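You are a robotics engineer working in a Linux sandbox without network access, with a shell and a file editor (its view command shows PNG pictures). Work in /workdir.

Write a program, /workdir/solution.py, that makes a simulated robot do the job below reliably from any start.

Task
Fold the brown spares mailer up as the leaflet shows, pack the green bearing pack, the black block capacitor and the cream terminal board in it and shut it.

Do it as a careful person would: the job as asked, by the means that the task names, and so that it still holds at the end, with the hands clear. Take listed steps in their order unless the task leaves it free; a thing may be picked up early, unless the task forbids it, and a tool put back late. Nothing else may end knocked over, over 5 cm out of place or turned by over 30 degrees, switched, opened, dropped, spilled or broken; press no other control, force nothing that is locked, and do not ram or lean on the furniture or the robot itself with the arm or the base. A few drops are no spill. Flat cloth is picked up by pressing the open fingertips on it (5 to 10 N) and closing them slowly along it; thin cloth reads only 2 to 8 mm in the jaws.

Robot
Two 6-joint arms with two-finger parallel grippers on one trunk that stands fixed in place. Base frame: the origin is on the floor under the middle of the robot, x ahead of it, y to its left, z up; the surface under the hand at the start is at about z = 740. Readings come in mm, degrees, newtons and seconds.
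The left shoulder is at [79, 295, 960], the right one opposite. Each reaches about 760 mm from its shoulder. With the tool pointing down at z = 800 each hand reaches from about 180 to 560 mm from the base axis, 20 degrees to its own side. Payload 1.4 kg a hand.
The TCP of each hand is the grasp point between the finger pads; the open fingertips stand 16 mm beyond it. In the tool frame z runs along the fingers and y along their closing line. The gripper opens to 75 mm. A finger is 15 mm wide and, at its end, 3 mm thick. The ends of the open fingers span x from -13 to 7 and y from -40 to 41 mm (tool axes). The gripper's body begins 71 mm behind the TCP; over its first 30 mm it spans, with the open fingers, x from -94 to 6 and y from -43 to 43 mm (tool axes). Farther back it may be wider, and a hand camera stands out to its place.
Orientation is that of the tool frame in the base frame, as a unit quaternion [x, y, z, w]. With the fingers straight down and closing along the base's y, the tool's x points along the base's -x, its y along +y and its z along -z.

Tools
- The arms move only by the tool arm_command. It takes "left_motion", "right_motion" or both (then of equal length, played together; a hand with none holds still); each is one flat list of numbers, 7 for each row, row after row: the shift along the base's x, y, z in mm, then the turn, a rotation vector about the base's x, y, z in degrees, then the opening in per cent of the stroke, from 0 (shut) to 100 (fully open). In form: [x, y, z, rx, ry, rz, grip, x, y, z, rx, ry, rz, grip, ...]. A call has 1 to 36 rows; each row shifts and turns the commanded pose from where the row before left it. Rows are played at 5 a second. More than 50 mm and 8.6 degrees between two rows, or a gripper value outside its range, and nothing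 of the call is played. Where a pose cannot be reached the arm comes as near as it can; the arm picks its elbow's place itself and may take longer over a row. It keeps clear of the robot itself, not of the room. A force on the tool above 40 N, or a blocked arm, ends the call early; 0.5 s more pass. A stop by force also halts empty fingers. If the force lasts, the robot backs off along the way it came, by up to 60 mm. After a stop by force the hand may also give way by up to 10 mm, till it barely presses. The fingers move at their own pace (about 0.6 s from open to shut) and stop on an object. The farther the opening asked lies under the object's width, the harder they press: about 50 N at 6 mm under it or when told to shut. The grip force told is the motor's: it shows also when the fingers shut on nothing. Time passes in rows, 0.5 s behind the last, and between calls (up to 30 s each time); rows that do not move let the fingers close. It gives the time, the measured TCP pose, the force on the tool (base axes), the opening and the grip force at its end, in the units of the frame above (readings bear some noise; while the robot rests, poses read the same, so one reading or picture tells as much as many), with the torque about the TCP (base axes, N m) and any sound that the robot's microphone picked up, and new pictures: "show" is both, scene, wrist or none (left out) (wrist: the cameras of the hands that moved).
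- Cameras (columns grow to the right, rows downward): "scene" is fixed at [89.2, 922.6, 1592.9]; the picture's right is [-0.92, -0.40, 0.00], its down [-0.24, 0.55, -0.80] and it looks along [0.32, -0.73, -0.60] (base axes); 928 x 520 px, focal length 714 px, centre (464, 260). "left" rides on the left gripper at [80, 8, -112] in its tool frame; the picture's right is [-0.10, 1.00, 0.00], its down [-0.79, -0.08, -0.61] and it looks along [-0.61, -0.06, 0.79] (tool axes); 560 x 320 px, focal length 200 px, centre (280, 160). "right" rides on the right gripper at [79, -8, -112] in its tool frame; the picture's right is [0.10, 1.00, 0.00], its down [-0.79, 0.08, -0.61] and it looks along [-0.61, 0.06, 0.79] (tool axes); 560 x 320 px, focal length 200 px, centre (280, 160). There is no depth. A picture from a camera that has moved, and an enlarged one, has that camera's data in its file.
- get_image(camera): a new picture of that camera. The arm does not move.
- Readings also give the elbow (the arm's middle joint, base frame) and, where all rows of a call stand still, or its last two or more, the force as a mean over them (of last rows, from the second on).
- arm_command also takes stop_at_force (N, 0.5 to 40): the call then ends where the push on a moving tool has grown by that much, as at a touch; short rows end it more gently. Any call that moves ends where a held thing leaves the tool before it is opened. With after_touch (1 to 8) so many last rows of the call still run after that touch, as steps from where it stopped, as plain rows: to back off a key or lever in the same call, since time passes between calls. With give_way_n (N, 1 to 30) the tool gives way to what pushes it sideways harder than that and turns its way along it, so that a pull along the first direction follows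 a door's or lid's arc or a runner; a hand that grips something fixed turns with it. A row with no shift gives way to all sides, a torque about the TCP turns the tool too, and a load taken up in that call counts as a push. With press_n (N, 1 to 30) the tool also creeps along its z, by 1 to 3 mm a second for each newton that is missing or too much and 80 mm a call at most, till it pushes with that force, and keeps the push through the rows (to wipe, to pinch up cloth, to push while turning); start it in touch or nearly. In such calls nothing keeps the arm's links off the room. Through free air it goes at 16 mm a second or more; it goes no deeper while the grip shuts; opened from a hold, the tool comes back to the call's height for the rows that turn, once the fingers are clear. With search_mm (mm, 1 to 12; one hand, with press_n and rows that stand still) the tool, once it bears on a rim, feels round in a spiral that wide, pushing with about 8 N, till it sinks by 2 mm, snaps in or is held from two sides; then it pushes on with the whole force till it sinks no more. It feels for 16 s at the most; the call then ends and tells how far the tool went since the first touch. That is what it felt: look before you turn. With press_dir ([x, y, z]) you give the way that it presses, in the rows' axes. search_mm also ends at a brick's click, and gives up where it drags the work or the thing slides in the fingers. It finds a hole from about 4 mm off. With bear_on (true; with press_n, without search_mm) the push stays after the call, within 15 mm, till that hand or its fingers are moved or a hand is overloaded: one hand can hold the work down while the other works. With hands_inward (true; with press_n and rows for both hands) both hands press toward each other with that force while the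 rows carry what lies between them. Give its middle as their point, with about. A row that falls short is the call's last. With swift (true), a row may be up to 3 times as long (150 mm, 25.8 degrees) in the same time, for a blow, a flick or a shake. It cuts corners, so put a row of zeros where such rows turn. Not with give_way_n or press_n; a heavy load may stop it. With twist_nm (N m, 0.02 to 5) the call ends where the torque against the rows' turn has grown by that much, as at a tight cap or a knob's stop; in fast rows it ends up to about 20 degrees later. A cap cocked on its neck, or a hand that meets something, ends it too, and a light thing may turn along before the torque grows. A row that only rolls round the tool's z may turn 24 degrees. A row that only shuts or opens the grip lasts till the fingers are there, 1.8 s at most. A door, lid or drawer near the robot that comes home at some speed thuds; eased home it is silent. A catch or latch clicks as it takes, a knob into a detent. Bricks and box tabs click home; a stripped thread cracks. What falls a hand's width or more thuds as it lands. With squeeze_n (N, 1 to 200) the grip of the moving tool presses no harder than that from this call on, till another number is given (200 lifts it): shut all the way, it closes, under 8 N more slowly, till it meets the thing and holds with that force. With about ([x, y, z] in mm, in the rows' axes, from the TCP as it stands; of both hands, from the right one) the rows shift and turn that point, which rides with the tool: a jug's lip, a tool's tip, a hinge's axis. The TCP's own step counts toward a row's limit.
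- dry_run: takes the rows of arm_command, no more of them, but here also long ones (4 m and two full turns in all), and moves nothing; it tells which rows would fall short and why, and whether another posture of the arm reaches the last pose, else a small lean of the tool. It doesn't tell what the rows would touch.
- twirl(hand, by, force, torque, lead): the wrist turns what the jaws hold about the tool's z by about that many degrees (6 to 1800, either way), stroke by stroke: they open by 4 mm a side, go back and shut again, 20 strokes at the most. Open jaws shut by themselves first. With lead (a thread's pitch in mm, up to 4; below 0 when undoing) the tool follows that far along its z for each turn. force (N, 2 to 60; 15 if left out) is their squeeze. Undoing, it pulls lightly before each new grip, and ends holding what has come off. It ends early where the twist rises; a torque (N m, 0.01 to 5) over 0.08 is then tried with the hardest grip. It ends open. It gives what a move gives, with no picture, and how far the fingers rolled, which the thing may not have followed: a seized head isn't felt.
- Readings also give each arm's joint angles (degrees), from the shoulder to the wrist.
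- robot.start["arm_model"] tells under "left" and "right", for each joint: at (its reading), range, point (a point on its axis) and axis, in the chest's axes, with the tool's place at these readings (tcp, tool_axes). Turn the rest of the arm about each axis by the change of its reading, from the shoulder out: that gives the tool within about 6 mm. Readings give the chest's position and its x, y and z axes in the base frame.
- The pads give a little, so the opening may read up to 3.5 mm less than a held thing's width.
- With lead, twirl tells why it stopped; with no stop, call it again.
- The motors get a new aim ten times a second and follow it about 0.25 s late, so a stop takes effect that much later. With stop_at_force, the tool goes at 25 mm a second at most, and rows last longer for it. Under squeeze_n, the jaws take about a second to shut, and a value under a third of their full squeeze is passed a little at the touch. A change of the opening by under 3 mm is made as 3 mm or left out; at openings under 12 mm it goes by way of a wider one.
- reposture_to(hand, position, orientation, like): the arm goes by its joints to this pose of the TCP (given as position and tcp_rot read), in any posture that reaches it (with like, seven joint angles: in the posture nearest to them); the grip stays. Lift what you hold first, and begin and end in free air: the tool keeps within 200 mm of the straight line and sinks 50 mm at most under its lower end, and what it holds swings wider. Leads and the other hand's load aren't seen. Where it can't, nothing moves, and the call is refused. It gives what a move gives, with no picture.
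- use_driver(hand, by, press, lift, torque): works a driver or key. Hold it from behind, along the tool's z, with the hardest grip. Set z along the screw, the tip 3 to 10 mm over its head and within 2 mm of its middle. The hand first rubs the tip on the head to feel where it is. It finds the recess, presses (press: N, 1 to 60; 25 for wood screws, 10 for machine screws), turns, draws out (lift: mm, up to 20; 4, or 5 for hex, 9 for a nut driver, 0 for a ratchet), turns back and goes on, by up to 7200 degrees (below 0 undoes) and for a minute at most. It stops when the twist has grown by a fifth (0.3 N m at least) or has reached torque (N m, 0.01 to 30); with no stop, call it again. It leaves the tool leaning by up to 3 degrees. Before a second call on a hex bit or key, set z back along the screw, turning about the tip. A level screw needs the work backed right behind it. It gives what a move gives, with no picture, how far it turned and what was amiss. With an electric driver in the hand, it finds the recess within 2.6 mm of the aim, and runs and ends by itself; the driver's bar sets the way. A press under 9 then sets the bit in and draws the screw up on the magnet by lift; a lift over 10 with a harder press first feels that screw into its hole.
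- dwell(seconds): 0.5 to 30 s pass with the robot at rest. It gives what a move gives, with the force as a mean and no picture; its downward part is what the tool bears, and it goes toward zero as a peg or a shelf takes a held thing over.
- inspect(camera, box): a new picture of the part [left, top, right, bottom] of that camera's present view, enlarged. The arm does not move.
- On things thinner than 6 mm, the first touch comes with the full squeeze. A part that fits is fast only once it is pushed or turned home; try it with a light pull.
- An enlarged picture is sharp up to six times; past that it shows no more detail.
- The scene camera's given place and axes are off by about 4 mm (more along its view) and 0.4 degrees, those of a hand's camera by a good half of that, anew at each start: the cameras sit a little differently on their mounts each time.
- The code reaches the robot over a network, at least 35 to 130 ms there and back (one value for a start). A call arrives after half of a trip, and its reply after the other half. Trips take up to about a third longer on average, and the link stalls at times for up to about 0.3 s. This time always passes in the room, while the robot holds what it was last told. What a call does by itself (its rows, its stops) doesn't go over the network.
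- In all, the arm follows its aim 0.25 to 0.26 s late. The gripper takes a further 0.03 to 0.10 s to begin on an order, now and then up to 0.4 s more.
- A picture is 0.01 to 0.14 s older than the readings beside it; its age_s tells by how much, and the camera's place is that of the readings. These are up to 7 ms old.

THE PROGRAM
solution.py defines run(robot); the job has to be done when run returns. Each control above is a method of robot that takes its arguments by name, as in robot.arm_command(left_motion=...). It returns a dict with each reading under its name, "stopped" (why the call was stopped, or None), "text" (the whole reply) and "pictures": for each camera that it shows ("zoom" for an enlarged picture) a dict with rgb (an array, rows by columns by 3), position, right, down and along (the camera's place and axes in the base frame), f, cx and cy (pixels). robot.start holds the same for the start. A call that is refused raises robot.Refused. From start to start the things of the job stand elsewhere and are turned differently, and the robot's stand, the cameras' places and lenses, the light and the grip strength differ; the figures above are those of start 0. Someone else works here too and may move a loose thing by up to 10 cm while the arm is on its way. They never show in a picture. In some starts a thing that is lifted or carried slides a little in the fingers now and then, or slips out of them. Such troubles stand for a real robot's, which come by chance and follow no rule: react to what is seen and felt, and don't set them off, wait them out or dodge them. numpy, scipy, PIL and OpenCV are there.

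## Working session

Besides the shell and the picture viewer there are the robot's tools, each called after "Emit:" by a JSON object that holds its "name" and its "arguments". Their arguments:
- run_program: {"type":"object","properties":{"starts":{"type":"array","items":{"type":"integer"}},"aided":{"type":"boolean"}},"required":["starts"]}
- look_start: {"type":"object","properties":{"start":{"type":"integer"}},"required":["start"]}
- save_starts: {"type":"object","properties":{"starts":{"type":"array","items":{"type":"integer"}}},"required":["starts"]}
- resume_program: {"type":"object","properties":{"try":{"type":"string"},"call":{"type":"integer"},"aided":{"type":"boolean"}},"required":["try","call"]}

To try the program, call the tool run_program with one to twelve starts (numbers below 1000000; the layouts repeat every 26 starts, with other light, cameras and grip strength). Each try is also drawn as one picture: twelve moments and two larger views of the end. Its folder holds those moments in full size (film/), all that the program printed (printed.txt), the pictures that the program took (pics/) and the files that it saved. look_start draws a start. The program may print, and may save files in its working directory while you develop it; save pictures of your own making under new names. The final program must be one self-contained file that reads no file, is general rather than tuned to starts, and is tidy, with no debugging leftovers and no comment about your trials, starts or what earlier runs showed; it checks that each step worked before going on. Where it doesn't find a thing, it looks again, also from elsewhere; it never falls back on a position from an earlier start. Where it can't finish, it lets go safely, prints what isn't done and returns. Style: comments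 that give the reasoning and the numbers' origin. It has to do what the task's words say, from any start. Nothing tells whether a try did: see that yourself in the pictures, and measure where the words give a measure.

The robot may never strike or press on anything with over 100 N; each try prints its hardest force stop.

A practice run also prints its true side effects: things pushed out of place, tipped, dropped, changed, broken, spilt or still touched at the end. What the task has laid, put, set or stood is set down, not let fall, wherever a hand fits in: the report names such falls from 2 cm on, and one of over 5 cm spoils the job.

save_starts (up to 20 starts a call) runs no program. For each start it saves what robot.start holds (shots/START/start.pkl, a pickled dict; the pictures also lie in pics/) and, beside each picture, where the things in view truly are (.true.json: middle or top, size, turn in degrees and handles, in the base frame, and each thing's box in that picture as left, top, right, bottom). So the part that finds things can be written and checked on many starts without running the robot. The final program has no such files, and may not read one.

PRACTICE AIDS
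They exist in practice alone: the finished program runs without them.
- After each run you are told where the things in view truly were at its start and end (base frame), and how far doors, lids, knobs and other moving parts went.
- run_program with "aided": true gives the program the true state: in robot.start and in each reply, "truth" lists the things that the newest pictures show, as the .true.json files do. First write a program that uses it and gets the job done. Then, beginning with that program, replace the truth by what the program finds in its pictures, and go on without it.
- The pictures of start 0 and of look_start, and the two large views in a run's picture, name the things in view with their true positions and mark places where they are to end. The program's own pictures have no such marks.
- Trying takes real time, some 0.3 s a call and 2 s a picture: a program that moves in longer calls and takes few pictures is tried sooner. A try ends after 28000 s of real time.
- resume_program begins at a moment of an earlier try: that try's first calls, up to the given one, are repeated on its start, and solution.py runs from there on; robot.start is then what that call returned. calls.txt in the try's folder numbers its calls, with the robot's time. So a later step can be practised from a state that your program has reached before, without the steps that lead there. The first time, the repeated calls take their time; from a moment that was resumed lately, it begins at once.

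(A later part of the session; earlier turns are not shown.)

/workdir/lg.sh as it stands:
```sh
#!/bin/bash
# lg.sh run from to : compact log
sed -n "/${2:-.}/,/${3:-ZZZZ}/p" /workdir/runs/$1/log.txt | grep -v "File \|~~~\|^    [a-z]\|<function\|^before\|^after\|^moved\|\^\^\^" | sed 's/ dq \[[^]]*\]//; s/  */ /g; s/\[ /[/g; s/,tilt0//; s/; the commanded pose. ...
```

```bash
cd /workdir; cat src/m_sides.py src/n_lid.py
```

```text
# ------------------------------------------------------------------------------- the side walls


class SideJaws:
    """A hand at a side wall. Its upper fingertip bears on the inner wall, 38 mm from the crease;
    the lower one later holds the outer wall up. The tilt is the fingers' from upright, outward."""
    Y, RADIUS = -14, 38

    def __init__(self, arm, box):
        self.arm, self.f = arm, box.frame(arm)

    def at(self, x, z):
        return self.f.at(x, self.Y, z)

    def ray(self, angle):
        """The way of a panel that is folded up so far from flat."""
        return self.f.way(cos(angle), 0, sin(angle))

    def axes(self, tilt):
        """The hand leans toward the robot to keep its body off the lid."""
        lean = np.interp(tilt, [35, 55], [32, 22])
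        return self.f.aim((-sin(tilt) * cos(lean), sin(lean), -cos(tilt) * cos(lean)), -Y)

    def contact(self, outer, inner):
        """Where the upper fingertip is with the outer wall at one angle and the inner wall at the
        other to it. Of the two creases between them the one farther from the finger yields first.
        While the inner wall is flatter than the finger, its rim rides on the finger."""
        top, way = outer + np.interp(inner, [0, 50, 120, 150], [0, 16, 75, 92]), outer + inner
        steep, rest = max(way, 42), INNER_END - INNER - self.RADIUS
        return (self.at(OUTER, CARD / 2) + (TOP - OUTER) * self.ray(outer) + (INNER - TOP) * self.ray(top)
                + (self.RADIUS + rest) * self.ray(way) - rest * self.ray(steep) + 3.5 * self.ray(steep - 90))

    def to(self, p, tilt, gap, force=(0, 0, 0), couple=0, shut=False):
        """Queue the upper fingertip to p, where it pushes with that force."""
        middle = p + gap / 2 * self.ray(-tilt)
        moment = np.cross(p - middle, force) + couple * np.cross(self.ray(0), self.ray(90))
        self.arm.to(middle, self.axes(tilt), 0 if shut else gap, speed=70, push=np.r_[force, moment])

    def between(self, p, lower, force=(0, 0, 0)):
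        """The same, with the lower fingertip at a point too."""
        gap = np.linalg.norm(p - lower)
        self.to(p, np.degrees(np.arcsin((p - lower)[2] / gap)), gap, force)

    def straddle(self, p, tilt, x, force, **more):
        """The same, with the lower finger touching the outer wall at x: with its tip or, tilted
        inward, with its face on the wall's top corner."""
        out, _, up = self.f.axes.T @ (self.at(x, 60) - p)
        self.to(p, tilt, out / cos(tilt) if tilt > 0 else out * cos(tilt) - up * sin(tilt), force, **more)


class SideFolder(WallFolder):
    def sides(self):
        """An inner wall is prised only after that side's ears, or the hand would hook it."""
        for arm in (self.right, self.left):
            side = SIDES[arm.side]
            self.fold({side + "front ear": (86, 68), side + "back ear": (86, 68)}, self.fold_ears, arm)
            self.fold({side + "inner wall": (11, 7.5)}, self.prise_side, arm)
        save(self, 'ears')  #d
        self.latch_side(self.left, True)
        save(self, 's1')  #d
        self.latch_side(self.right, False)
        save(self, 's2')  #d

    def prise_side(self, arm, effort):
        """No farther than 36 degrees, and less under a harder grip, which carries it farther: a crease
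        that was bent more would later yield before the one above it, and the tabs would miss their slots."""
        self.prise(arm, (INNER, -10), X, INNER_END - INNER, 36 - 2 * min(effort, 2), effort, least_lean=20)

    def latch_side(self, arm, first):
        """Each of the two tabs clicks as it drops into its slot, and the wall then stays upright."""
        side, self.clicks = SIDES[arm.side], 0
        locked = {side + name: angle for name, angle in (
            ("outer wall", 89.5), ("wall top", 82), ("inner wall", 98), ("front ear", 90), ("back ear", 90))}
        for count in range(4):
            if self.box.angles[side + "outer wall"] < 25 and self.box.angles[side + "inner wall"] < 7 + count:
                self.fold({side + "inner wall": (11, 7.5)}, self.prise_side, arm)
            self.recentre(count)
            self.attempt(self.roll_side, arm, first)
            self.look(locked | {"front wall": 88, "back wall": 89}, [side + "outer wall"])
            if self.box.angles[side + "outer wall"] > 80 and (self.clicks >= 2 or count >= 2):
                self.box, self.free = self.box.but(locked), self.free - set(locked)
                return
            print('RETRY side', self.clicks); save(self, f'retry{self.robot.n}')  #d
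        raise Stuck(f"the {side}side wall did not latch")

    def roll_side(self, arm, first):
        """The wall's top clears the ears only while the front and back walls are within 5 degrees
        of upright. Till the first side holds them so, the hands have to."""
        holder = self.other(arm)
        self.hold_inside(holder)
        for end, leans in ((1, self.box.angles["back wall"] < 64), (-1, True)):
            if first and leans:
                self.prop(arm, end)
                self.unprop(arm, end)
        self.raise_side(arm)
        self.meet()
        holder.to().back(95)
        if first:
            self.prop(holder, 1)
        else:
            holder.posture(REST, OPEN)
        self.probe(arm, 'propped')  #d
        self.play()
        self.close_side(arm)
        if first:
            self.unprop(holder, 1)
        self.play()
        arm.wait(2, 50).to().back(70)
        self.play(squeeze_n=200)
        self.lift(arm, 130)

    def prop(self, arm, end):
        """Push the back (1) or the front (-1) wall upright, where its ears meet the base."""
        f = self.box.frame(arm)
        axes = f.aim((-3, 0.1, -1), -Y) if end > 0 else f.aim((-1, 0.5, -1), X - Y)
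        if end > 0:     # round the lid's wing, and in under it
            y = WALL + 22 + 42 / np.tan(np.radians(np.clip(self.box.angles["back wall"], 35, 75)))
            arm.swing(f.at(165, 0, 85), axes, 0).to(f.at(165, y + 5, 60)).to(f.at(69, y, 42))
        else:
            arm.swing(f.at(95, -85, 110), axes, 0).to(f.at(69, -85, 42))
        self.settle(arm, 3)
        arm.to(f.at(69, 60 if end > 0 else -64, 42), push=f.way(0, -1.2 * end, 0), speed=60).wait(2)

    def unprop(self, arm, end):
        f = self.box.frame(arm)
        arm.to(f.at(72, end * 85, 42)).to(f.at(165, 95, 70) if end > 0 else f.at(110, -80, 85))

    def raise_side(self, arm):
        """Lift the side by its inner wall while the jaws open, till the outer wall is upright
        against the lower fingertip and the inner wall lies level under the upper one."""
        jaws = SideJaws(arm, self.box)
        if self.box.angles[SIDES[arm.side] + "outer wall"] > 25:    # it has been up before, and stands half rolled
            p, lower = jaws.contact(90, 86), jaws.at(94, 30)
            arm.swing(jaws.at(170, 120), jaws.axes(35), 60)
            for out, up, inward, down in ((55, 45, 0, 0), (55, 12, 0, 0), (28, 12, 0, 0), (14, 12, 2, 0),
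                                          (0, 12, 4, 0), (0, 0, 3, 2)):
                shift = jaws.f.way(out, 0, up)
                jaws.between(p + shift, lower + shift, inward * jaws.ray(180) - down * Z)
            return
        self.slip_under(arm, jaws.at(220, 0), jaws.at(195, 0), jaws.axes(55))
        for outer, inner, gap in ((10, 20, 0), (20, 22, 0), (30, 24, 20), (40, 26, 45), (52, 28, 68),
                                  (66, 30, 70), (78, 34, 70)):
            jaws.to(jaws.contact(outer, inner), 56, gap, (1 + outer / 100) * jaws.ray(outer + inner / 2 + 90))
        # The push on the inner wall, square to it, turns from inward to downward.
        for outer, inner, x, z, inward, down in ((90, 36, 108, 34, 2.4, 1.5), (91, 52, 102, 32, 2, 2.5),
                                                 (91, 70, 97, 31, 1.1, 3.3), (90, 86, 94, 30, 0.5, 3.8)):
            jaws.between(jaws.contact(outer, inner), jaws.at(x, z), inward * jaws.ray(180) - down * Z)

    def close_side(self, arm):
        """Roll the inner wall down and pinch it to the outer one. The tabs would jam on the base,
        so the hand rolls outward as it shuts, which lifts them; rolled inward, it drives them home."""
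        jaws = SideJaws(arm, self.box)
        for inner, tilt, x in ((102, 22, 93), (118, 10, 92), (132, 0, 91), (145, -7, 91), (157, -12, 90.5)):
            jaws.straddle(jaws.contact(89, inner), tilt, x, -4.5 * Z)
        self.probe(arm, 'rolled')  #d
        self.play()
        if np.linalg.norm(arm.miss()) > 20:
            raise Stopped("the inner wall does not roll down")
        for x, z, tilt in ((69, 24, -10), (74, 26, -6), (80, 28, 0)):
            jaws.straddle(jaws.at(x, z), tilt, 90, -4 * Z, shut=True)
        arm.wait(3)
        self.play(squeeze_n=22)
        self.probe(arm, 'pinched')  #d
        for z, tilt in ((26.5, -7), (25, -14), (23, -21)):
            jaws.straddle(jaws.at(80, z), tilt, 90, -9 * Z, shut=True, couple=400)
            self.play()
            self.probe(arm, f'down {tilt}')  #d
            if self.clicks >= 2:
                break
        arm.to(arm.pose()[0], jaws.axes(0), push=-2 * Z)

# -------------------------------------------------------------------------------------- the lid

DEPTH = TUCK - LID      # of the lid, from its hinge to the tuck's crease


class LidFrame(Frame):
    """The mailer's frame once the back wall is upright. The lid's angles count from upright toward
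    the front."""

    def __init__(self, arm, box):
        super().__init__(box.centre, box.yaw, arm.side)

    def ray(self, angle):
        return self.way(0, -sin(angle), cos(angle))

    def on_lid(self, x, height, lid):
        return self.at(x, WALL + 1, LID - WALL + CARD / 2) + height * self.ray(lid)


class Job(SideFolder):
    def fill(self):
        for effort in range(3):
            if self.box.angles["lid"] < -12:
                break
            self.recentre(effort)
            self.attempt(self.lean_lid, self.right, effort)
            self.look({"lid": -26}, ["lid"])
        self.pack()

    def lean_lid(self, arm, effort):
        """Bend the lid back with the fingertips, out of the way of the hands that pack."""
        f, lid = LidFrame(arm, self.box), self.box.angles["lid"]

        def before(angle):
            return f.on_lid(62, 72, angle) + 5 * f.ray(angle + 90)

        self.hold_inside(self.other(arm))
        arm.swing(before(lid + 25) + f.way(40, -25, 30), f.aim((-0.68, 0.62, -0.42), -Y), 0).to(before(lid + 25))
        for angle in np.linspace(lid, -54 - 4 * effort, 6):
            arm.to(before(angle), push=np.clip((lid - angle) / 8, 0, 2.5) * f.ray(angle - 90))
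        self.insist(arm, 3)
        arm.to(before(-30)).to(before(0)).back(50)
        self.release(arm)

    def flaps(self):
        """A wing under 88 degrees would land on the side wall's top."""
        for arm in (self.right, self.left):
            self.fold({SIDES[arm.side] + "lid wing": (93, 89)}, self.fold_wing, arm)
        save(self, 'wings')  #d
        self.fold({"tuck": (52, 40)}, self.crease_tuck, self.left, also={"lid": -12})
        save(self, 'flaps')  #d

    def shut(self):
        """The fingers feel whether the lid is home, and the pictures show whether it stays so."""
        for effort in range(5):
            self.recentre(effort)
            pressed = self.attempt(self.shut_lid, self.right)
            self.look({"lid": 90, "tuck": 88}, ["lid"])
            if pressed and self.box.angles["lid"] > 85:
                return
            print('RETRY lid'); save(self, f'retry{self.robot.n}')  #d
        raise Stuck("the lid did not stay shut")

    def fold_wing(self, arm, effort):
        """The other hand clasps its own side wall meanwhile."""
        holder = self.other(arm)
        f = self.box.frame(holder)
        p = f.at(85, -28, 46)
        holder.swing(p + 65 * Z, f.aim((0, sin(40), -cos(40)), -Y), 36).to(p + 25 * Z)
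        self.settle(holder, 2)
        holder.to(p, speed=60).wait(3, 6).to(push=-7 * Z)
        self.pinch_wing(arm, min(170, 156 + 6 * effort))
        self.meet()
        holder.to().wait(2, 36).to(by=65 * Z)
        self.lift(arm, 160)

    def pinch_wing(self, arm, top):
        """The hand comes from the side. Its front finger sweeps the wing round while the other goes
        behind the lid; then the jaws close till the wing is at the angle `top`."""
        f = LidFrame(arm, self.box)
        lid, wing = self.box.angles["lid"], self.box.angles[SIDES[arm.side] + "lid wing"]
        up, front = f.ray(lid), f.ray(lid + 90)
        axes = attitude(f.way(-cos(15), 0, 0) - up * sin(15) - front * sin(10), -up)
        across = axes[:, 1] * np.sign(axes[:, 1] @ front)

        def jaws(x, ahead, gap, push=(0, 0, 0), speed=80):
            """`ahead` is how far the front finger's pad is in front of the lid. The wing is swept
            low down, or the lid would give instead."""
            p = f.on_lid(x, np.interp(x, [42, 77], [56, 43]), lid) + ahead * front
            arm.to(p - gap / 2 * across, axes, gap, push, speed)

        def behind(angle):
            """The jaws whose front finger bears on the wing at this angle, 37 mm from its crease."""
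            ahead = 37 * sin(angle) - 3 * cos(angle) + np.interp(angle, [0, 20, 60, 100], [0, 10, 8, 0])
            gap = max(30, ahead + np.interp(angle, [70, 120], [20, 8]))
            return WING + 37 * cos(angle) + 2 * sin(angle), ahead, gap

        x, ahead, gap = (113, -16, 30) if wing < 40 else behind(wing - 25)
        arm.swing(f.on_lid(155, 70, lid) + (ahead - 10) * front - gap / 2 * across, axes, gap)
        jaws(x, ahead, gap)
        self.settle(arm, 3)
        for angle in range(0 if wing < 40 else 80, 121, 20):
            force = np.clip((angle - wing) / 10, 0, 2.8)
            jaws(*behind(angle), force * (f.way(-sin(angle), 0, 0) + max(0, cos(angle)) * front))
        ahead = 48.8 * sin(top) - 5
        jaws(42, 30, 39, f.way(-2, 0, 0))
        jaws(26, 27, 37, f.way(-2, 0, 0))
        jaws(26, ahead, ahead + 11)
        arm.wait(2)
        self.probe(arm, 'wing pinched')  #d
        self.dwell(6)
        jaws(27, 40, 54)
        jaws(36, 58, OPEN)
        jaws(130, 68, OPEN, speed=150)

    def crease_tuck(self, arm, effort):
        """Pinch the tuck at its crease and roll it forward to 95 degrees. It keeps some 53, so that
        its spring will hold the shut lid against the front wall."""
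        f, lid = LidFrame(arm, self.box), self.box.angles["lid"]

        def pose(lid, pitch, gap, beyond=8):
            """The rear finger's pad on the tuck, which points along `pitch`."""
            axes = attitude(-f.ray(pitch) * cos(20) - f.way(sin(20), 0, 0), f.way(1, 0, 0))
            return f.on_lid(15, DEPTH, lid) + beyond * f.ray(pitch) + (gap - CARD) / 2 * f.ray(pitch - 90), axes

        arm.swing(*pose(lid, lid + 38, 60, 75), 60).to(*pose(lid, lid + 38, 60, 25))
        self.settle(arm, 2.5)
        arm.to(*pose(lid, lid + 38, 60), speed=60)
        for gap in (45, 33, 22, 12, 3):
            arm.to(*pose(lid, lid + 38, gap), gap)
        arm.wait(2, 0)
        self.probe(arm, 'tuck pinched')  #d
        self.play()
        bend = 170 * np.cross(f.ray(0), f.ray(90))
        for angles in np.linspace((lid, lid + 38), (-14, 78), 6)[1:]:
            arm.to(*pose(*angles, CARD), push=np.r_[-4 * Z, bend])
        self.probe(arm, 'tuck folded')  #d
        self.dwell(6)
        arm.to(*pose(-12, 60, CARD), push=-4 * Z).to(*pose(-9, 46, CARD), push=-3 * Z).to().wait(2, 30).back(70)

    def back_up(self, arm):
        """Stand the fingertips on the table against the back wall, so the box can't slide that way."""
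        f = self.box.frame(arm)
        axes = f.aim((-1.6, -0.08, -1), -Y)
        p = f.at(15, WALL + CARD / 2 + 5, 0) + lowest(axes) * Z
        arm.swing(p + f.way(130, 20, 110), axes, 0).to(p + f.way(20, 20, 40)).to(p + f.way(0, 12, 6))
        self.settle(arm, 2)
        arm.to(p + f.way(0, -2, 4), speed=25).wait(1).to(p, push=-min(12, arm.firmest()) * Z)

    def shut_lid(self, arm):
        """The front fingertip sticks on the tuck and steers both creases: the tuck has to be at
        103 degrees or more to pass inside the front wall. The lid is caged between the fingers till
        the tuck is in; then the rear finger presses it home."""
        f, radius = LidFrame(arm, self.box), 36
        lid0 = self.box.angles["lid"]
        tuck0 = min(self.box.angles["tuck"], 73)    # it is seen edge on, and never keeps more
        cage = 2 * radius * cos(113 / 2) + CARD * sin(113 / 2)
        lead = np.zeros(3)

        def on_tuck(lid, tuck, clear=0):
            return (f.on_lid(8, DEPTH, lid) + radius * f.ray(lid + tuck)
                    + (CARD / 2 + clear) * f.ray(lid + tuck - 90))

        def on_back(lid):
            return f.on_lid(8, DEPTH - radius, lid) + CARD / 2 * f.ray(lid - 90)

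        def pose(front, pitch, gap=cage):
            """The hand whose front fingertip's lowest corner is at this point."""
            axes = attitude(f.ray(180 + pitch) * cos(22) - f.way(sin(22), 0, 0), f.way(1, 0, 0))
            return front + gap / 2 * f.ray(pitch - 90) - 5 * axes[:, 0], axes, gap

        def balance(lid, tuck):
            """The push on the tuck that matches both creases' moments."""
            square = YIELD * 145 / radius * np.clip((tuck - tuck0) / 42, 0, 1)
            hinge = YIELD * 154 * np.clip((lid - lid0) / 20, 0, 1)
            along = (hinge - square * (radius + DEPTH * cos(tuck))) / (DEPTH * sin(tuck))
            return square * f.ray(lid + tuck + 90) + along * f.ray(lid + tuck)

        def follow(p, axes, gap, push, tries):
            """The wrist gives by 4 mm a newton, so what the hand misses is added to its aim."""
            for _ in range(tries):
                arm.to(p + lead, axes, gap, push, speed=50)
                self.play()
                miss = f.way(*(f.axes.T @ (p - arm.pose()[0]) * [0, 1, 1]))
                lead[:] = np.clip(lead + 0.7 * miss, -18, 18)
                if np.linalg.norm(miss) < 2:
                    break
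            return np.linalg.norm(miss)

        if lid0 > 68:       # the tuck is in already
            self.press(arm, on_back(lid0), pose(on_back(lid0), 0)[1], 8)
            arm.to(on_back(91), push=-12 * Z, speed=30)
        else:
            if lid0 > 10:   # then the push on the tuck is level enough to slide the box
                self.back_up(self.other(arm))
                self.meet()
            arm.swing(*pose(on_tuck(lid0, tuck0, 32), 22)).to(*pose(on_tuck(lid0, tuck0, 10), 22))
            self.settle(arm, 2)
            # The tuck leads, which keeps the push within the fingertip's friction. The cage closes
            # early, while its push is still mostly downward and doesn't slide the box.
            caged = max(38, lid0 + 8)
            tucks = np.maximum.accumulate([tuck0, tuck0 + 14, 82, 90, 95, 104, 113])
            for part, tuck in zip((0, 0.1, 0.24, 0.44, 0.72, 0.9, 1), tucks):
                lid, pitch = lid0 + part * (caged - lid0), np.interp(part, [0, 0.72, 1], [22, 15, caged - 33.5])
                follow(*pose(on_tuck(lid, tuck), pitch), balance(lid, tuck), 1 if part < 1 else 3)
                if part in (0, 0.44, 1): self.probe(arm, f'{lid:.0f} {tuck:.0f}', [arm.name]); print('lead', lead)  #d
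            for lid in np.linspace(caged, 67, 5)[1:]:
                miss = follow(*pose(on_tuck(lid, 113), lid - 33.5), f.way(0, 1.5, -3), 2 if lid < 67 else 3)
            self.probe(arm, f'{lid:.0f}', [arm.name]); print('lead', lead, miss)  #d
            if miss > 13:
                raise Stopped("the lid does not come down")
            for lid, pitch, gap in ((72, 22, 46), (77, 11, 58), (83, 3, 72), (91, 0, 72)):
                p, axes, gap = pose(on_back(lid) - gap * f.ray(pitch - 90), pitch, gap)
                arm.to(p + lead / 2, axes, gap, np.r_[-5 * Z, np.cross(gap / 2 * f.ray(pitch - 90), -5 * Z)], 40)
            arm.to(push=-9 * Z)
        self.probe(arm, 'shut', ['scene'])  #d
        self.dwell(8)
        p, axes = arm.pose()
        rear = p + axes[:, 1] * np.sign(axes[:, 1] @ f.way(0, 1, 0)) * arm.opening / 2 - lowest(axes) * Z
        print('ajar %.1f' % (rear - on_back(91))[2])  #d
        if (rear - on_back(91))[2] > 5:
            raise Stopped("the lid is not home")
        arm.to(p).to(by=60 * Z, speed=60)
        if self.other(arm).push.any():
            self.other(arm).to().to(by=f.way(-40, 20, 40)).to(by=90 * Z)


def run(robot):
    job = Job(robot)
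    steps = [("set the blank out", job.set_out), ("raise the front and back walls", job.walls),
             ("fold the ears in and roll the side walls", job.sides), ("pack the parts", job.fill),
             ("fold the wings and the tuck", job.flaps), ("shut the lid", job.shut)]
    try:
        while steps:
            steps[0][1]()
            del steps[0]
    except (Stuck, robot.Refused) as trouble:
        with suppress(Stuck, robot.Refused):
            job.retreat()
        print(f"Stopped: {trouble}. Not done: " + "; ".join(name for name, _ in steps) + ".")
```

```bash
cd /workdir; cat src/c_mailer.py src/f_watch.py src/dev.py t/a.py t/r.py
```

```text
# ----------------------------------------------------------------------------------- the mailer

# The die-cut, measured on pictures of the flat blank. Creases, from the middle of the base:
WALL, EAR, OUTER, TOP, INNER, LID, WING, TUCK = 56.5, 85.0, 88.4, 146.3, 153.1, 114.5, 77.0, 224.0
EAR_END, INNER_END = 137.3, 209.0
INSIDE = 80.0       # from the middle to a finished side wall
CENTROID = 47j      # of its area
LUGS = 9.0          # how far they stand out of the capacitor
SIDES = {1: "right ", -1: "left "}


def die_cut():
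    """Each panel, parents first: its parent, a point and the direction of its crease (folding up
    is positive) and its outline, anticlockwise on the flat blank."""
    def both(half):
        return half + [(-x, y) for x, y in reversed(half)]

    panels = {
        "base": (None, (0, 0), (1, 0), both([(OUTER, -WALL), (OUTER, WALL)])),
        "front wall": ("base", (0, -WALL), (-1, 0),
                       both([(0, -103.8), (7.4, -106.9), (10.5, -114.3), (EAR, -114.3), (EAR, -WALL)])),
        "back wall": ("base", (0, WALL), (1, 0), both([(EAR, WALL), (EAR, LID)])),
        "lid": ("back wall", (0, LID), (1, 0), both([(WING, LID), (WING, TUCK)])),
        "tuck": ("lid", (0, TUCK), (1, 0), both([(72.3, TUCK), (72.3, 254), (70.6, 262.4),
                                                 (65.9, 269.6), (58.7, 274.3), (50.3, 276)])),
    }
    ear = [(EAR, 60), (133.3, 60), (EAR_END, 64), (EAR_END, 96.4), (112.5, 110.4), (EAR, 112.4)]
    right = {
        "front ear": ("front wall", EAR, [(x, -y) for x, y in reversed(ear)]),
        "back ear": ("back wall", EAR, ear),
        "outer wall": ("base", OUTER, [(OUTER, -57.9), (TOP, -57.9), (TOP, 57.9), (OUTER, 57.9)]),
        "wall top": ("outer wall", TOP, [(TOP, -54), (INNER, -54), (INNER, 54), (TOP, 54)]),
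        "inner wall": ("wall top", INNER,
                       [(INNER, -54), (INNER_END, -50.8), (INNER_END, 50.8), (INNER, 54)]),
        "lid wing": ("lid", WING, [(WING, 117.3), (85, 118.8), (93, 122.5), (101, 128.5), (109, 138),
                                   (125.8, 163.5), (125.8, 200.5), (WING, 217.5)]),
    }
    for side, prefix in SIDES.items():
        for name, (parent, crease, outline) in right.items():
            panels[prefix + name] = (prefix + parent if parent in right else parent,
                                     (side * crease, 0), (0, -side),
                                     [(side * x, y) for x, y in outline[::side]])
    return {name: (parent, np.array([*point, 0.0]), np.array([*axis, 0.0]),
                   np.array([(x, y, 0.0) for x, y in outline]))
            for name, (parent, point, axis, outline) in panels.items()}


PANELS = die_cut()


class Frame:
    """The mailer's frame as one hand sees it: x runs out to that hand's side, so one description
    of a move serves both hands."""

    def __init__(self, centre, yaw, side=1):
        self.origin = np.array([*centre, TABLE])
        self.axes = turn(Z, yaw) * [side, 1, 1]

    def at(self, x, y, z):
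        return self.origin + self.axes @ [x, y, z]

    def way(self, x, y, z):
        return self.axes @ [x, y, z]

    def aim(self, along, camera):
        return attitude(self.way(*along), self.way(*camera))


class Mailer:
    """Where the mailer lies and how far each crease is folded."""

    def __init__(self, centre, yaw):
        self.centre, self.yaw = np.array(centre, float), yaw
        self.angles = dict.fromkeys(PANELS, 0.0)

    def but(self, angles, move=(0, 0, 0)):
        """A copy with other angles at these creases, moved along x and y and turned."""
        other = Mailer(self.centre + move[:2], self.yaw + move[2])
        other.angles = self.angles | angles
        return other

    def frame(self, arm):
        return Frame(self.centre, self.yaw, arm.side)

    def placed(self):
        """Axes and origins that carry each panel from the flat die-cut to where it is."""
        poses = {None: (turn(Z, self.yaw), np.array([*self.centre, TABLE + CARD / 2]))}
        for name, (parent, point, axis, _) in PANELS.items():
            axes, origin = poses[parent]
            folded = axes @ turn(axis, self.angles[name])
            poses[name] = folded, origin + (axes - folded) @ point
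        return [np.array(column) for column in zip(*list(poses.values())[1:])]


def corners(size, x=0, y=0, z=0):
    """Those of a cuboid of this size, with the middle of its underside at x, y, z."""
    return np.array([(i, j, k) for i in (-0.5, 0.5) for j in (-0.5, 0.5) for k in (0, 1)]) * size + [x, y, z]


class Part:
    """A thing to pack: its length, width and height, the cuboids that it is made of, its hues and
    where it lies."""

    def __init__(self, name, size, solids, period, hues, gaps, bleed):
        self.name, self.size, self.solids = name, np.array(size, float), solids
        self.period = period    # the turn after which it looks the same
        self.hues = hues
        self.gaps = gaps        # the width of the marks on it that have other hues
        self.bleed = bleed      # pixels by which its hues spread beyond its outline
        self.centre, self.yaw, self.floor = None, 0.0, TABLE


def the_parts():
    """Sizes and hues were measured on pictures. Two lugs stand out of the capacitor's side, and the
    board's brass studs, too thin to count, stand 7 mm over its slab."""
    lugs = [corners((5, LUGS, 2), x, 16.5, 12) for x in (-14, 14)]
    return [Part("green bearing pack", (50, 50, 18), [corners((50, 50, 18))], 90,
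                 [GREEN, PALE_GREEN], 26, 1.6),
            Part("black block capacitor", (47, 42, 21), [corners((47, 33, 21), y=-LUGS / 2), *lugs],
                 360, [GREY], 0, 0.2),
            Part("cream terminal board", (56, 36, 23), [corners((56, 36, 16))], 180,
                 [CREAM, BRASS], 30, 1.2)]

# Joint readings, the same for both arms. At REST a hand waits high beside the mailer and its camera
# has all of it in view. The SURVEY postures keep each hand to its own side, 75 mm over the table or
# more, and were chosen so that together they best pin down the errors of the working postures.
REST = (16, -9, 98, 76, 77, -37)
SURVEY = [REST, (54, -11, 124, 67, 117, -80), (-2, 49, 65, 73, 55, -93), (-1, 29, 97, 76, 50, -91),
          (46, -3, 150, -7, 119, -56), (54, -15, 144, 35, 140, -8), (12, 51, 78, 76, 54, 47),
          (18, 37, 98, 58, 60, 59), (-28, 18, 123, 25, 29, 93), REST, (12, 15, 138, -15, 53, -33),
          (14, 12, 136, 4, 43, -45), REST]
ASIDE = (-19, *REST[1:])    # leaves the other hand the whole table
LOOKOUTS = [REST, (-12, 5, 100, 70, 85, -10), (10, 25, 65, 75, 85, 30)]
FIXED = (1e-3, 1e-3)
WIDE = (30, 22, 16, 12, 8, 6, 4, 3, 2, 2)


def sight_blank(view, guesses):
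    """Fit this view's camera to the flat blank. Gives the blank's place that did it, the moved view
    and the covariance of its camera, or None if under 90 of the rim's 230 points show."""
    best = (90, None)
    for box in guesses:
        moved = copy.copy(view)
        (found,), covariance = fit(box, [moved], FIXED, {}, WIDE)
        if found > best[0]:
            best = found, (box, moved, covariance[-7:-1, -7:-1])
    return best[1]


def adjust_arm(arm, shots):
    """Find the joints' offsets, the foot's shift and tilt and the camera's mount that bring the
    camera to where each picture of the blank shows it to have been. Gives each picture's misfit."""
    def misfits(values):
        arm.offset, arm.shift, arm.tilt, arm.mount = np.split(values, [6, 9, 11])
        for q, position, axes, weight in shots:
            p, now = arm.camera(q)
            yield weight @ np.r_[axes.T @ (p - position), rotvec(axes.T @ now)]

    # The errors' usual sizes. The arms' weight tips the trunk forward by about a degree.
    spread = np.repeat([3, 15, 0.6, 2.3, 4.5, 0.25], [6, 3, 2, 2, 1, 3])
    usual = -1.0 * (np.arange(17) == 10)
    values = least_squares(lambda v: np.concatenate([*misfits(v), (v - usual) / spread]),
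                           np.r_[arm.offset, arm.shift, arm.tilt, arm.mount], loss="soft_l1",
                           f_scale=2, x_scale="jac", max_nfev=4).x
    return [np.linalg.norm(misfit) for misfit in misfits(values)]


class Watch(Rig):
    """What the cameras tell: the arms' errors, and where the mailer and the parts are."""

    def __init__(self, robot):
        super().__init__(robot)
        self.parts = the_parts()
        self.free = set(NAMES[1:])      # the creases that are not locked yet
        self.eyes = {name: View(picture, picture["position"], camera_axes(picture), (6, 0.5))
                     for name, picture in robot.start["pictures"].items()}

    def give_room(self, arm):
        self.other(arm).posture(ASIDE)

    def stand_by(self, posture=REST):
        """Bring both hands, which are clear of the work, to a posture and let them come to rest.
        One that is across on the other's side goes first."""
        for arm in sorted(self.arms, key=Arm.across, reverse=True):
            first = arm.across() > 0
            if arm.rows or np.abs(arm.wanted - posture).max() > 1:
                arm.posture(posture, OPEN).wait(2)
            if first:
                self.meet()
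        self.play()
        self.regain(posture)

    def view(self, camera, points=None, slack=(1.5, 0.25)):
        """A new view by that camera, enlarged to what shows these points if any are given."""
        eye = self.eyes[camera]
        if camera != "scene":
            eye.position, eye.axes = getattr(self, camera).camera()
        if points is None:
            picture = self.robot.get_image(camera=camera)["pictures"][camera]
        else:
            pixels = eye.project(points)
            low = np.clip(pixels.min(0), 0, eye.size - 60)
            box = [int(v) for v in (*low, *np.clip(pixels.max(0), low + 60, eye.size))]
            picture = self.robot.inspect(camera=camera, box=box)["pictures"]["zoom"]
        hands = self.left.hand() + self.right.hand()
        return View(picture, eye.position, eye.axes, slack, eye.cast, hands)

    def views(self, points=None, posture=REST):
        """Use all three cameras, with the hands in that posture."""
        self.stand_by(posture)
        return [self.view(camera, points) for camera in self.eyes]

    def round_mailer(self, margin, angles={}):
        axes, origins = self.box.but(angles).placed()
        rim = np.einsum("pij,pj->pi", axes[RIM_PANELS], RIM_POINTS) + origins[RIM_PANELS]
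        return np.vstack([rim + margin * way for way in (X, -X, Y, -Y, Z)])

    # ---- calibration

    def calibrate(self):
        """The flat blank is the target: its die-cut is known and it lies on the table. The scene
        camera says where, and both arms are then brought to agree with that. The survey counts
        only if the blank lay still meanwhile."""
        for posture in LOOKOUTS * 2:
            for arm in self.arms:
                arm.posture(posture)
            self.play()
            view = self.view("scene", slack=(6, 0.5))
            if not (seen := sight_blank(view, flat_candidates([view]))):
                continue
            self.box = seen[0]
            view = self.view("scene", self.round_mailer(40), (6, 0.5))
            fit(self.box, [view], (30, 5), {}, WIDE)
            self.eyes["scene"].position, self.eyes["scene"].axes = view.position, view.axes
            views = self.survey()
            after = copy.copy(self.box)
            (found,), _ = fit(after, [self.view("scene", self.round_mailer(40), FIXED)], (10, 3), {})
            moved = np.linalg.norm(after.centre - self.box.centre) + 3 * abs(after.yaw - self.box.yaw)
            print('   moved', moved, found)  #d
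            if views and found > 90 and moved < 2.5:
                return views
        raise Stuck("the flat blank could not be measured")

    def survey(self):
        """Gives the views taken, or none if too few of them agree on an arm's errors."""
        shots, misfits, views = {arm: [] for arm in self.arms}, {}, []
        for posture in SURVEY:
            for arm in self.arms:
                arm.posture(posture, OPEN).wait(2)
            self.play(show="wrist")
            for arm in self.arms:
                view = View(self.reply["pictures"][arm.name], *arm.camera(), (30, 5),
                            self.eyes[arm.name].cast, arm.hand())
                if not (seen := sight_blank(view, [self.box]) or sight_blank(view, flat_candidates([view]))):
                    continue
                box, view, covariance = seen
                back = turn(Z, self.box.yaw - box.yaw)
                view.position = [*self.box.centre, 0] + back @ (view.position - [*box.centre, 0])
                view.axes = back @ view.axes
                # The readings' rounding adds some 0.07 degree and 0.3 mm to each picture's error.
                weight = np.linalg.cholesky(np.linalg.inv(
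                    covariance + np.diag(np.repeat([0.3, 0.07], 3) ** 2))).T
                shots[arm].append((arm.q, view.position, view.axes, weight))
                misfits[arm] = adjust_arm(arm, shots[arm])
                views.append(view)
        for arm in self.arms: print('  ', arm.name, np.array(misfits[arm]), arm.offset, arm.shift, arm.tilt, arm.mount)  #d
        return views if all(np.sum(np.less(misfits.get(arm, []), 5)) >= 6 for arm in self.arms) else []

    # ---- the parts

    def floor_at(self, centre):
        """The height of what a part lies on there: the card, or the table."""
        place = (complex(*centre) - complex(*self.box.centre)) / heading(self.box.yaw)
        panel = SHEET[tuple(np.clip([place.imag + 300, place.real + 300], 0, 599).astype(int))]
        flat = panel and all(abs(self.box.angles[name]) < 25 for name in lineage(NAMES[panel - 1]))
        return TABLE + CARD * bool(flat)

    def spot(self, part, views, guesses, least=1.12):
        """Put the part where it matches the views best near one of the guesses, if well enough."""
        score, centre, yaw = max((match_part(part, views, guess, self.floor_at(guess))
                                  for guess in guesses), key=lambda match: match[0])
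        print('   spot', part.name, f'{score:.2f}', centre, yaw)  #d
        if score > least:
            part.centre, part.yaw, part.floor = centre, yaw, self.floor_at(centre)
            if part.period == 360 and len(views) == 1 and turned_round(views[0], centre, yaw, part.floor):
                part.centre, part.yaw = centre - turn(Z, yaw)[:2, 1] * LUGS, yaw + 180
        return score > least

    def find(self, part, views=()):
        """Seek a part all over the table, from other places too if it doesn't show."""
        views = list(views)
        for posture in [None] * bool(views) + LOOKOUTS:
            views += self.views(posture=posture) if posture else []
            guesses = part_candidates(part, views)
            if self.spot(part, views, guesses):
                return
        raise Stuck(f"the {part.name} was not found")

    # ---- the mailer

    def look(self, expected={}, worked=()):
        """Measure the mailer after a step that worked some creases and should have left these
        angles. If it isn't where it was, it is sought in whole pictures and from other places."""
        points = np.vstack([self.round_mailer(60), self.round_mailer(60, expected)])
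        for posture in [REST, *LOOKOUTS]:
            views = self.views(points, posture)
            score, share, box = locate(self.box.but(expected), views, worked, self.free)
            if share < 0.8 or any(abs(box.angles[name] - expected[name]) > 15 for name in worked):
                score, share, box = max((score, share, box), locate(self.box, views, worked, self.free),
                                        key=lambda match: match[0])
            self.looked(views, expected, worked, share, box)  #d
            if share > 0.7 and (points is None or np.linalg.norm(box.centre - self.box.centre) < 40):
                self.box = box
                return
            points = None
        raise Stuck("the mailer was lost from sight")

    def look_flat(self):
        for posture in LOOKOUTS:
            views = self.views(posture=posture)
            found, box = max(((sum(fit(box, copy.deepcopy(views), (30, 5), {}, WIDE)[0]), box)
                              for box in flat_candidates(views, 2)), key=lambda match: match[0])
            print('   flat', found, box.centre, box.yaw)  #d
            if found > 200:
                self.box = box.but(self.box.angles)
                return
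        raise Stuck("the blank was lost from sight")

# ======== development only
import pickle, sys, traceback, builtins, time
np.set_printoptions(precision=1, suppress=True, linewidth=200)
def print(*a,**k):
    with open('log.txt','a') as f: builtins.print(*a,**k,file=f)
class Counted:
    def __init__(s,robot,n=0): s.robot=robot; s.n=n; s.start=robot.start; s.Refused=robot.Refused; s.T={}; s.told={}; s.gauge=np.zeros(2); s.eat(robot.start)
    def eat(s,r):
        s.seen=set()
        for t in r.get('truth') or []: n=t['name'].replace('brown spares mailer ','').replace(' flap',''); s.T[n]=t; s.seen.add(n)
    def __getattr__(s,k):
        if k.startswith('_'): raise AttributeError(k)
        f=getattr(s.robot,k)
        def call(**kw):
            s.n+=1; r=f(**kw); s.eat(r)
            if 'left_position' in r:
                with open('trace.pkl','ab') as o: pickle.dump((s.n,k,kw,{a:b for a,b in r.items() if a not in('pictures','truth')}),o)
            for l in r['text'].split('\n'):
                if l=='taken' or 'cx and cy' in l or 'stops so far' in l: continue
                if ':' not in l or 'reach' in l or 'stop' in l or 'sound' in l or 'heard' in l: print('  !!',s.n,l[:260])
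            return r
        return call
def short(n): return ''.join(w[0] for w in n.split()).upper() if ' ' in n else n
def true_box(job):
    T=job.robot.T; m=T['brown spares mailer']; b=Mailer(m['centre'][:2]+job.robot.gauge,m['yaw']); b.angles|={n:T[n]['now'] for n in b.angles if n in T}; return b
def tell(job,tag=''):
    rb=job.robot; T=rb.T
    if 'brown spares mailer' not in T: return print(f"[{tag}] c{rb.n} t{job.reply['t']:.0f}")
    m=T['brown spares mailer']; b=true_box(job); new={n:t['now'] for n,t in sorted(T.items()) if 'now' in t and n in rb.seen and abs(t['now']-rb.told.get(n,0))>1.4}; rb.told|=new
    print(f"[{tag}] c{rb.n} t{job.reply['t']:.0f} box({b.centre[0]:.0f},{b.centre[1]:.0f},{m['yaw']:.0f},tilt{m['tilt']:.0f})",' '.join(f"{short(n)}{v:.0f}" for n,v in new.items()))
    for p in job.parts:
        if p.name in rb.seen:
            t=T[p.name]; c=np.array(t['centre'])+[*rb.gauge,0]
            if np.linalg.norm(c-rb.told.get(p.name,0))>2.5:
                f=b.frame(job.right); rb.told[p.name]=c; print('     ',p.name[:5],c,'yaw',t['yaw'],'in box',f.axes.T@(c-f.origin),'%.0f tilt %.0f'%(wrap(t['yaw']-b.yaw),t['tilt']))
_vi=View.__init__
def _vinit(self,picture,*a,**k):
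    _vi(self,picture,*a,**k); self.args=({k:picture[k] for k in('f','cx','cy')}|{'png':cv2.imencode('.png',picture['rgb'][...,::-1])[1]},copy.deepcopy(a),k)
View.__init__=_vinit
def freeze(o):
    if type(o) in(Arm,Mailer,Part,Table): return ('obj',type(o).__name__,o.__dict__)
    if type(o) is View: return ('view',o.args,o.position,o.axes,o.cast)
    if type(o) is dict: return {k:freeze(v) for k,v in o.items()}
    if type(o) is list: return [freeze(v) for v in o]
    return o
def thaw(o):
    if type(o) is tuple and o and isinstance(o[0],str) and o[0]=='obj': c=globals()[o[1]]; n=c.__new__(c); n.__dict__=o[2]; return n
    if type(o) is tuple and o and isinstance(o[0],str) and o[0]=='view':
        p,a,k=o[1]; v=View(p|{'rgb':cv2.imdecode(p['png'],1)[...,::-1]},*a,**k); v.position,v.axes=o[2:4]; return v
    if type(o) is dict: return {k:thaw(v) for k,v in o.items()}
    if type(o) is list: return [thaw(v) for v in o]
    return o
def record(job,kind,views,**more):
    aided='brown spares mailer' in job.robot.T
    pickle.dump(freeze(dict(views=list(views),box=job.box,parts=job.parts,true=true_box(job) if aided else None,T=job.robot.T,gauge=job.robot.gauge,**more)),open(f'{kind}{job.robot.n:03d}.pkl','wb'))
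def shot(job,views,tag):
    I=[cv2.resize(cv2.imdecode(v.args[0]['png'],1),(560,320)) for v in views]
    cv2.imwrite(f'z{job.robot.n:03d}.jpg',cv2.putText(np.hstack(I),f'{job.robot.n} {tag}',(5,25),0,.8,(0,255,255),2))
def differ(b,t): return f"d({b.centre[0]-t.centre[0]:.1f},{b.centre[1]-t.centre[1]:.1f},{wrap(b.yaw-t.yaw):.1f}) "+' '.join(f'{short(n)}{b.angles[n]-t.angles[n]:+.0f}' for n in NAMES if abs(b.angles[n]-t.angles[n])>2.5)
def looked(job,views,expected,loose,share,box):
    record(job,'look',views,expected=expected,loose=loose,found=box); tag=' '.join(map(short,loose)); job.robot.seen=set(job.robot.T); tell(job,'look '+tag); shot(job,views,tag)
    print(f'      share {share:.2f}',f'({box.centre[0]:.0f},{box.centre[1]:.0f},{box.yaw:.0f})',' '.join(f'{short(n)}{box.angles[n]:.0f}' for n in dict.fromkeys([*loose,'front wall','back wall','lid'])),'|',differ(box,true_box(job)) if 'brown spares mailer' in job.robot.T else '')
Job.looked=looked
def save(job,name):
    job.play(); rb=job.robot
    pickle.dump((rb.n,rb.T,rb.gauge,freeze({k:v for k,v in job.__dict__.items() if k not in('robot','arms','reply')})),open(name+'.pkl','wb')); print('CHECKPOINT',name,'call',rb.n)
def load(robot,name,run):
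    n,T,g,d=pickle.load(open(f'/workdir/runs/{run}/{name}.pkl','rb'))
    job=Job.__new__(Job); job.__dict__=thaw(d); job.robot=Counted(robot,n); job.robot.T=T|job.robot.T; job.robot.gauge=g; job.reply=robot.start; job.arms=(job.left,job.right)
    if 'free' not in d: job.goal=complex(*job.box.centre); job.free={k for k in NAMES[1:] if not(k.split()[0] in('left','right') and 'wing' not in k and job.box.angles[k.split()[0]+' outer wall']>80)}
    return job
def probe(job,arm,tag='',pic=()):
    job.play()
    if pic and 'brown spares mailer' in job.robot.T:
        I=[]; seen=set()
        for cam in pic: I.append(cv2.resize(job.robot.get_image(camera=cam)['pictures'][cam]['rgb'][...,::-1],(560,320))); seen|=job.robot.seen
        job.robot.seen=seen; cv2.imwrite(f'z{job.robot.n:03d}.jpg',cv2.putText(np.hstack(I),f'{job.robot.n} {tag}',(5,25),0,.8,(0,255,255),2))
    tell(job,tag); a=arm; f=job.box.frame(a)
    J=a.chain(a.q+a.offset,TIP)[2]; lag=np.where(a.heading>0,a.friction[1],a.friction[0])*(a.heading!=0)
    tau=np.radians(a.aim-a.q-lag)*STIFFNESS; w=1/(STIFFNESS*np.abs(FRICTION).mean(0)); F=np.linalg.lstsq(J[:3].T/1000*w[:,None],tau*w,rcond=None)[0]
    print('     ',a.name[0],'tip',f.axes.T@(a.pose()[0]-f.origin),'miss',f.axes.T@a.miss(),'F',f.axes.T@F,'dq',a.wanted-a.q,'gap',a.opening)
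Job.probe=probe
_cal=Job.calibrate
def calibrate(job):
    views=_cal(job); T=job.robot.T
    if 'brown spares mailer' in T: m=T['brown spares mailer']; job.robot.gauge=job.box.centre-m['centre'][:2]; print('gauge',job.robot.gauge,job.box.yaw-m['yaw'])
    job.robot.seen=set(T); tell(job,'calibrated'); record(job,'survey',views); return views
Job.calibrate=calibrate
_spot=Job.spot
def spot(job,part,views,guesses,*a,**k):
    record(job,'spot'+part.name[0],views if len(views)<8 else [],guesses=[np.array(g) for g in guesses]); ok=_spot(job,part,views,guesses,*a,**k)
    if len(views)==1: shot(job,views,part.name)
    if part.name in job.robot.T and ok: t=job.robot.T[part.name]; print('      err',part.centre-job.robot.gauge-t['centre'][:2],wrap(part.yaw-t['yaw'],dict(g=90,b=360,c=180)[part.name[0]]))
    return ok
Job.spot=spot
_flat=Job.look_flat
def look_flat(job): _flat(job); job.robot.seen=set(job.robot.T); tell(job,'flat')
Job.look_flat=look_flat
def guarded(job,steps):
    try:
        for name in steps: t=time.process_time(); (getattr(job,name) if isinstance(name,str) else name)(); print(f'== {name} done, cpu {time.process_time()-t:.0f}')
    except Exception:
        print(traceback.format_exc()); builtins.print('FAILED',traceback.format_exc()[-200:])
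        for a in job.arms: a.rows=[]
        job.probe(job.right,'failed',['scene','left','right'])
def run(robot):
    job=Job(Counted(robot))
    guarded(job,['set_out',lambda:save(job,'placed'),'walls','sides','fill',lambda:save(job,'packed'),'flaps','shut'])
def run(robot):
    job=load(robot,'retry161','062_start3')
    guarded(job,[lambda:job.attempt(job.fold_ears,job.right,0),lambda:job.look({'right back ear':86,'right front ear':86},['right back ear','right front ear']),'sides'])
```

```bash
cd /workdir; cat src/g_parts.py | head -120; ./lg.sh 066_start20 'CHECKPOINT s1' | cut -c1-220 | head -90
```

```text
# ------------------------------------------------------------------------------ moving the parts

HOME = 412              # both hands reach all of the mailer with the middle of its base at this x
ROW = 65                # half the packed row's length with 2 mm of play; the wings come down at 73
PACKING_LEAN = 20       # keeps the gripper's body off the lid while the fingers are in the box
LEANS = range(10, 51, 5)        # beyond 50 degrees the hand's camera meets the table


class Dropped(Stuck):
    pass


def grip_pose(centre, floor, bearing, lean):
    """The pose that has a part's middle between the pads and the fingertips 5 mm over what it lies
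    on. The hand leans toward its camera's side, which has this bearing."""
    camera = turn(Z, bearing) @ X
    axes = attitude(-camera * sin(lean) - Z * cos(lean), camera)
    pad = axes @ [-5, 0, -8] - camera * max(0, lean - 40)      # a far part is taken by its near end
    return np.array([*(centre - pad[:2]), floor + 5 + lowest(axes)]), axes


def across_length(part):
    """The quarter turns from a part's yaw at which the jaws close along its length."""
    return range(4) if part.size[0] == part.size[1] else (1, 3)


class Handler(Watch):
    def lift(self, arm, height=90):
        """Queue the way straight up to this height over the table."""
        arm.to(by=Z * max(0, TABLE + height - arm.pose(arm.wanted)[0][2]), speed=200)

    def retreat(self):
        """After a stop: lay a held part back, let go of the card and draw both hands clear."""
        for arm in self.arms:
            arm.cancel()
        for arm in self.arms:
            source, arm.source = arm.source, None
            with suppress(Stuck):
                if source and arm.opening > 20:
                    self.lift(arm, 85)
                    self.set_down(arm.swing(source[0] + 80 * Z, source[1]), *source, arm.opening)
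                arm.to().wait(2, min(OPEN, arm.opening + 15))
                if arm.pose()[0][2] < TABLE + 150:
                    arm.back(70)
                self.lift(arm, 150)
            with suppress(Stopped):
                self.play(squeeze_n=200)
        self.regain(REST)
        self.stand_by()

    def attempt(self, step, *details):
        """Do a step and stand by, or back off if it goes wrong. Tells whether it went through."""
        try:
            step(*details)
            self.stand_by()
            return True
        except (Stopped, OutOfReach, Dropped) as trouble:
            print('TROUBLE', repr(trouble))  #d
            self.retreat()
            return False

    def grips(self, arm, part, quarters, leans):
        """The reachable grips of a part as (bearing, lean). First come those that lean least, roll
        the wrist least and keep the open fingers away from the other parts. A part that is only
        to be shifted may be taken askew if need be."""
        found = []
        for skews in [(0,), (15, -15), (30, -30)][:len(leans)]:
            for bearing in np.add.outer(part.yaw + 90 * np.array(quarters), skews).ravel():
                for lean in leans:
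                    p, axes = grip_pose(part.centre, part.floor, bearing, lean)
                    if arm.reaches(p, axes) and arm.reaches(p + 50 * Z, axes):
                        tight = max(0, *(48 - np.linalg.norm(p[:2] + side * axes[:2, 1] - other.centre)
                                         for other in self.parts if other is not part for side in (-41, 41)))
                        found.append((lean + abs(arm.solve(p, axes)[5]) / 10 + 4 * tight, bearing, lean))
                        break
            if found:
                break
        return [grip[1:] for grip in sorted(found)]

    def close_up(self, arm, part):
        """Measure a part with the camera of the hand that hovers over it."""
        view = self.view(arm.name, corners((130, 130, 25), *part.centre, part.floor))
        return self.spot(part, [view], [part.centre], 0.9)

    def pick(self, arm, part, quarters, leans):
        """Take up a part. Gives the grip's bearing and lean, the part's width in the jaws and how
        far toward the camera's side it lies off the pads, or None if no such grip is in reach."""
        sought = False      # whether a second search has borne out its place
        for _ in range(6):
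            if not (grips := self.grips(arm, part, quarters, leans)):
                return None
            hover, axes = grip_pose(part.centre, part.floor, *grips[0])
            boxed = self.packed(part) and self.box.angles["front wall"] > 60
            self.give_room(arm)
            arm.swing(hover + (25 + 35 * boxed) * Z - 35 * axes[:, 2], axes, OPEN).wait(2)
            self.play()
            if not (self.close_up(arm, part) or sought):
                self.lift(arm, 150)
                before = part.centre
                self.find(part)
                sought = np.linalg.norm(part.centre - before) < 6
                continue
            near = [grip for grip in self.grips(arm, part, quarters, leans)
                    if abs(wrap(grip[0] - grips[0][0])) < 35]
            if not near or np.linalg.norm(part.centre - hover[:2]) > 25:
                continue
            bearing, lean = near[0]
            p, axes = grip_pose(part.centre, part.floor, bearing, lean)
            arm.to(p + 27 * Z, axes)
            self.settle(arm, 2)
            arm.to(p, speed=60)
            self.settle(arm, 2.5, 1)
            print('   grip miss', arm.miss(), 'lean', lean)  #d
            off = arm.miss() @ turn(Z, bearing) @ X
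            if arm.miss()[2] > -7:      # else a fingertip stands on something
                arm.wait(4, 0)
                self.play()
                # Across the capacitor the fingers fit between its lugs, 9 mm in.
                width = part.size[int(abs(sin(bearing - part.yaw)) < 0.7)]

CHECKPOINT s1 call 261
felt 0.4
[under] c270 t605 box(419,9,-88) RIW14 ROW4 RWT3  r tip [194. -13.6 8.7] miss [1. -0.4 -2.4] F [-1. -0.5 -0.2] gap 0.0
[propped] c271 t612 box(419,9,-88) RBE89 RFE89 RIW27 RLW81 ROW88 RWT67  r tip [73.9 -14.5 46.5] miss [-4. 0.5 3.6] F [-0.2 -0.4 -1.7] gap 62.9
[rolled] c272 t615 box(422,15,-90) lid2 RIW53 RLW113 ROW90 RWT99  r tip [74.6 -14.3 32.6] miss [5.5 0.4 -3.1] F [0.9 0.9 -5.6] gap 31.6
[pinched] c273 t617 box(421,13,-88) RIW72 RLW70 RWT90  r tip [78.9 -13.1 33.5] miss [6.1 -0.9 -5.5] F [0.1 2.2 -7.8] gap 17.7
[down -7] c274 t619 box(423,13,-87) lid-1 RBE92 RFE91 RIW77 RLW82 RWT86  r tip [80.2 -12.2 32.3] miss [6.7 -1.8 -4.9] F [2.6 0.1 -6.4] gap 19.0
[down -14] c275 t620 box(423,13,-87) RBE94 RFE94 RLW91  r tip [81.2 -11. 32.7] miss [7.6 -3. -5.5] F [2.3 -0.2 -5.7] gap 22.4
[down -21] c276 t622 box(423,13,-87) RIW87 RLW108 RWT79  r tip [82. -10.3 32.9] miss [8.5 -3.7 -5.8] F [2.2 0. -6.5] gap 25.2
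[look ROW] c282 t629 box(416,19,-90) RBE87 RFE86 RIW58 RLW80 ROW60 RWT55  share 0.84 (417,22,-91) ROW60 FW91 BW88 lid0 | d(1.2,3.1,-0.6) FW+3 RFE+3 RBE+26 RWT+22 RIW-22
RETRY side 0
CHECKPOINT retry282 call 282
[look ] c289 t658 box(415,4,-89) FW89  share 0.89 (416,5,-90) FW92 BW88 lid-0 | d(0.5,1.6,-0.6) FW+3 RBE+25 RWT+21 RIW-20
[propped] c291 t670 box(418,17,-93) ROW65  r tip [65.5 -16.7 46.6] miss [4.4 2.8 3.5] F [1.3 -1.7 1.7] gap 62.6
[rolled] c292 t672 box(425,31,-91) BW91 RBE124 RFE89 RIW107 ROW82 RWT9  r tip [53.5 -7.8 55.6] miss [26.6 -6.2 -26.2] F [2.5 4.7 -9.7] gap 38.8
TROUBLE Stopped('the inner wall does not roll down')
[look ROW] c298 t680 box(425,32,-91) RBE88 RFE87 RIW71 ROW63 RWT43  share 0.87 (425,32,-91) ROW63 FW92 BW92 lid-2 | d(0.4,0.5,0.1) FW+3 RFE+4 RWT-13 RIW+12
RETRY side 0
CHECKPOINT retry298 call 298
[look ] c305 t705 box(418,5,-90)   share 0.83 (418,6,-90) FW93 BW92 lid-1 | d(-0.3,0.9,0.2) FW+4 RFE+4 RWT-11 RIW+11
[propped] c307 t718 box(419,12,-91) BW89 RIW65 ROW74  r tip [66.8 -17.5 47.5] miss [3.1 3.5 2.6] F [0.1 -1.1 0.4] gap 62.9
[rolled] c308 t720 box(430,34,-88) BW92 RBE125 RFE89 RIW110 ROW83 RWT6  r tip [48.7 -6. 53.1] miss [31.4 -7.9 -23.7] F [3.8 2.7 -4.9] gap 42.2
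TROUBLE Stopped('the inner wall does not roll down')
[look ROW] c314 t728 box(428,36,-90) RBE88 RFE88 RIW74 ROW66 RWT39  share 0.82 (429,36,-90) ROW66 FW93 BW92 lid-2 | d(0.8,0.2,0.1) FW+4 RFE+4 RWT-6 RIW+6
RETRY side 0
CHECKPOINT retry314 call 314
[look ] c322 t750 box(417,7,-90)   share 0.83 (417,7,-90) FW93 BW92 lid-1 | d(-0.4,-0.2,0.2) FW+4 RFE+3 RWT-3 RIW+4
[propped] c324 t763 box(418,14,-92) BW89 RIW69 ROW74  r tip [66. -17.5 49.8] miss [3.9 3.5 0.4] F [-0.5 -0.4 -0.1] gap 62.9
[rolled] c325 t766 box(430,34,-89) BW91 RBE122 RFE89 RIW111 ROW85 RWT6  r tip [49.1 -3.9 53.2] miss [31. -10.1 -23.8] F [3.2 2.7 -7.1] gap 39.8
TROUBLE Stopped('the inner wall does not roll down')
[look ROW] c331 t774 box(426,37,-91) RBE88 RFE88 RIW76 ROW64 RWT38  share 0.85 (427,37,-91) ROW64 FW93 BW91 lid-1 | d(0.7,0.6,-0.5) FW+4 RFE+3 RBE+3 RWT-7 RIW+7
RETRY side 0
CHECKPOINT retry331 call 331
Traceback (most recent call last):
<run_path>.Stuck: the right side wall did not latch

[failed] c334 t774 box(426,37,-91)   r tip [253.7 -111.1 288.5] miss [-0.8 -0.8 -3.5] F [-0.2 0.7 -3.8] gap 75.1
```

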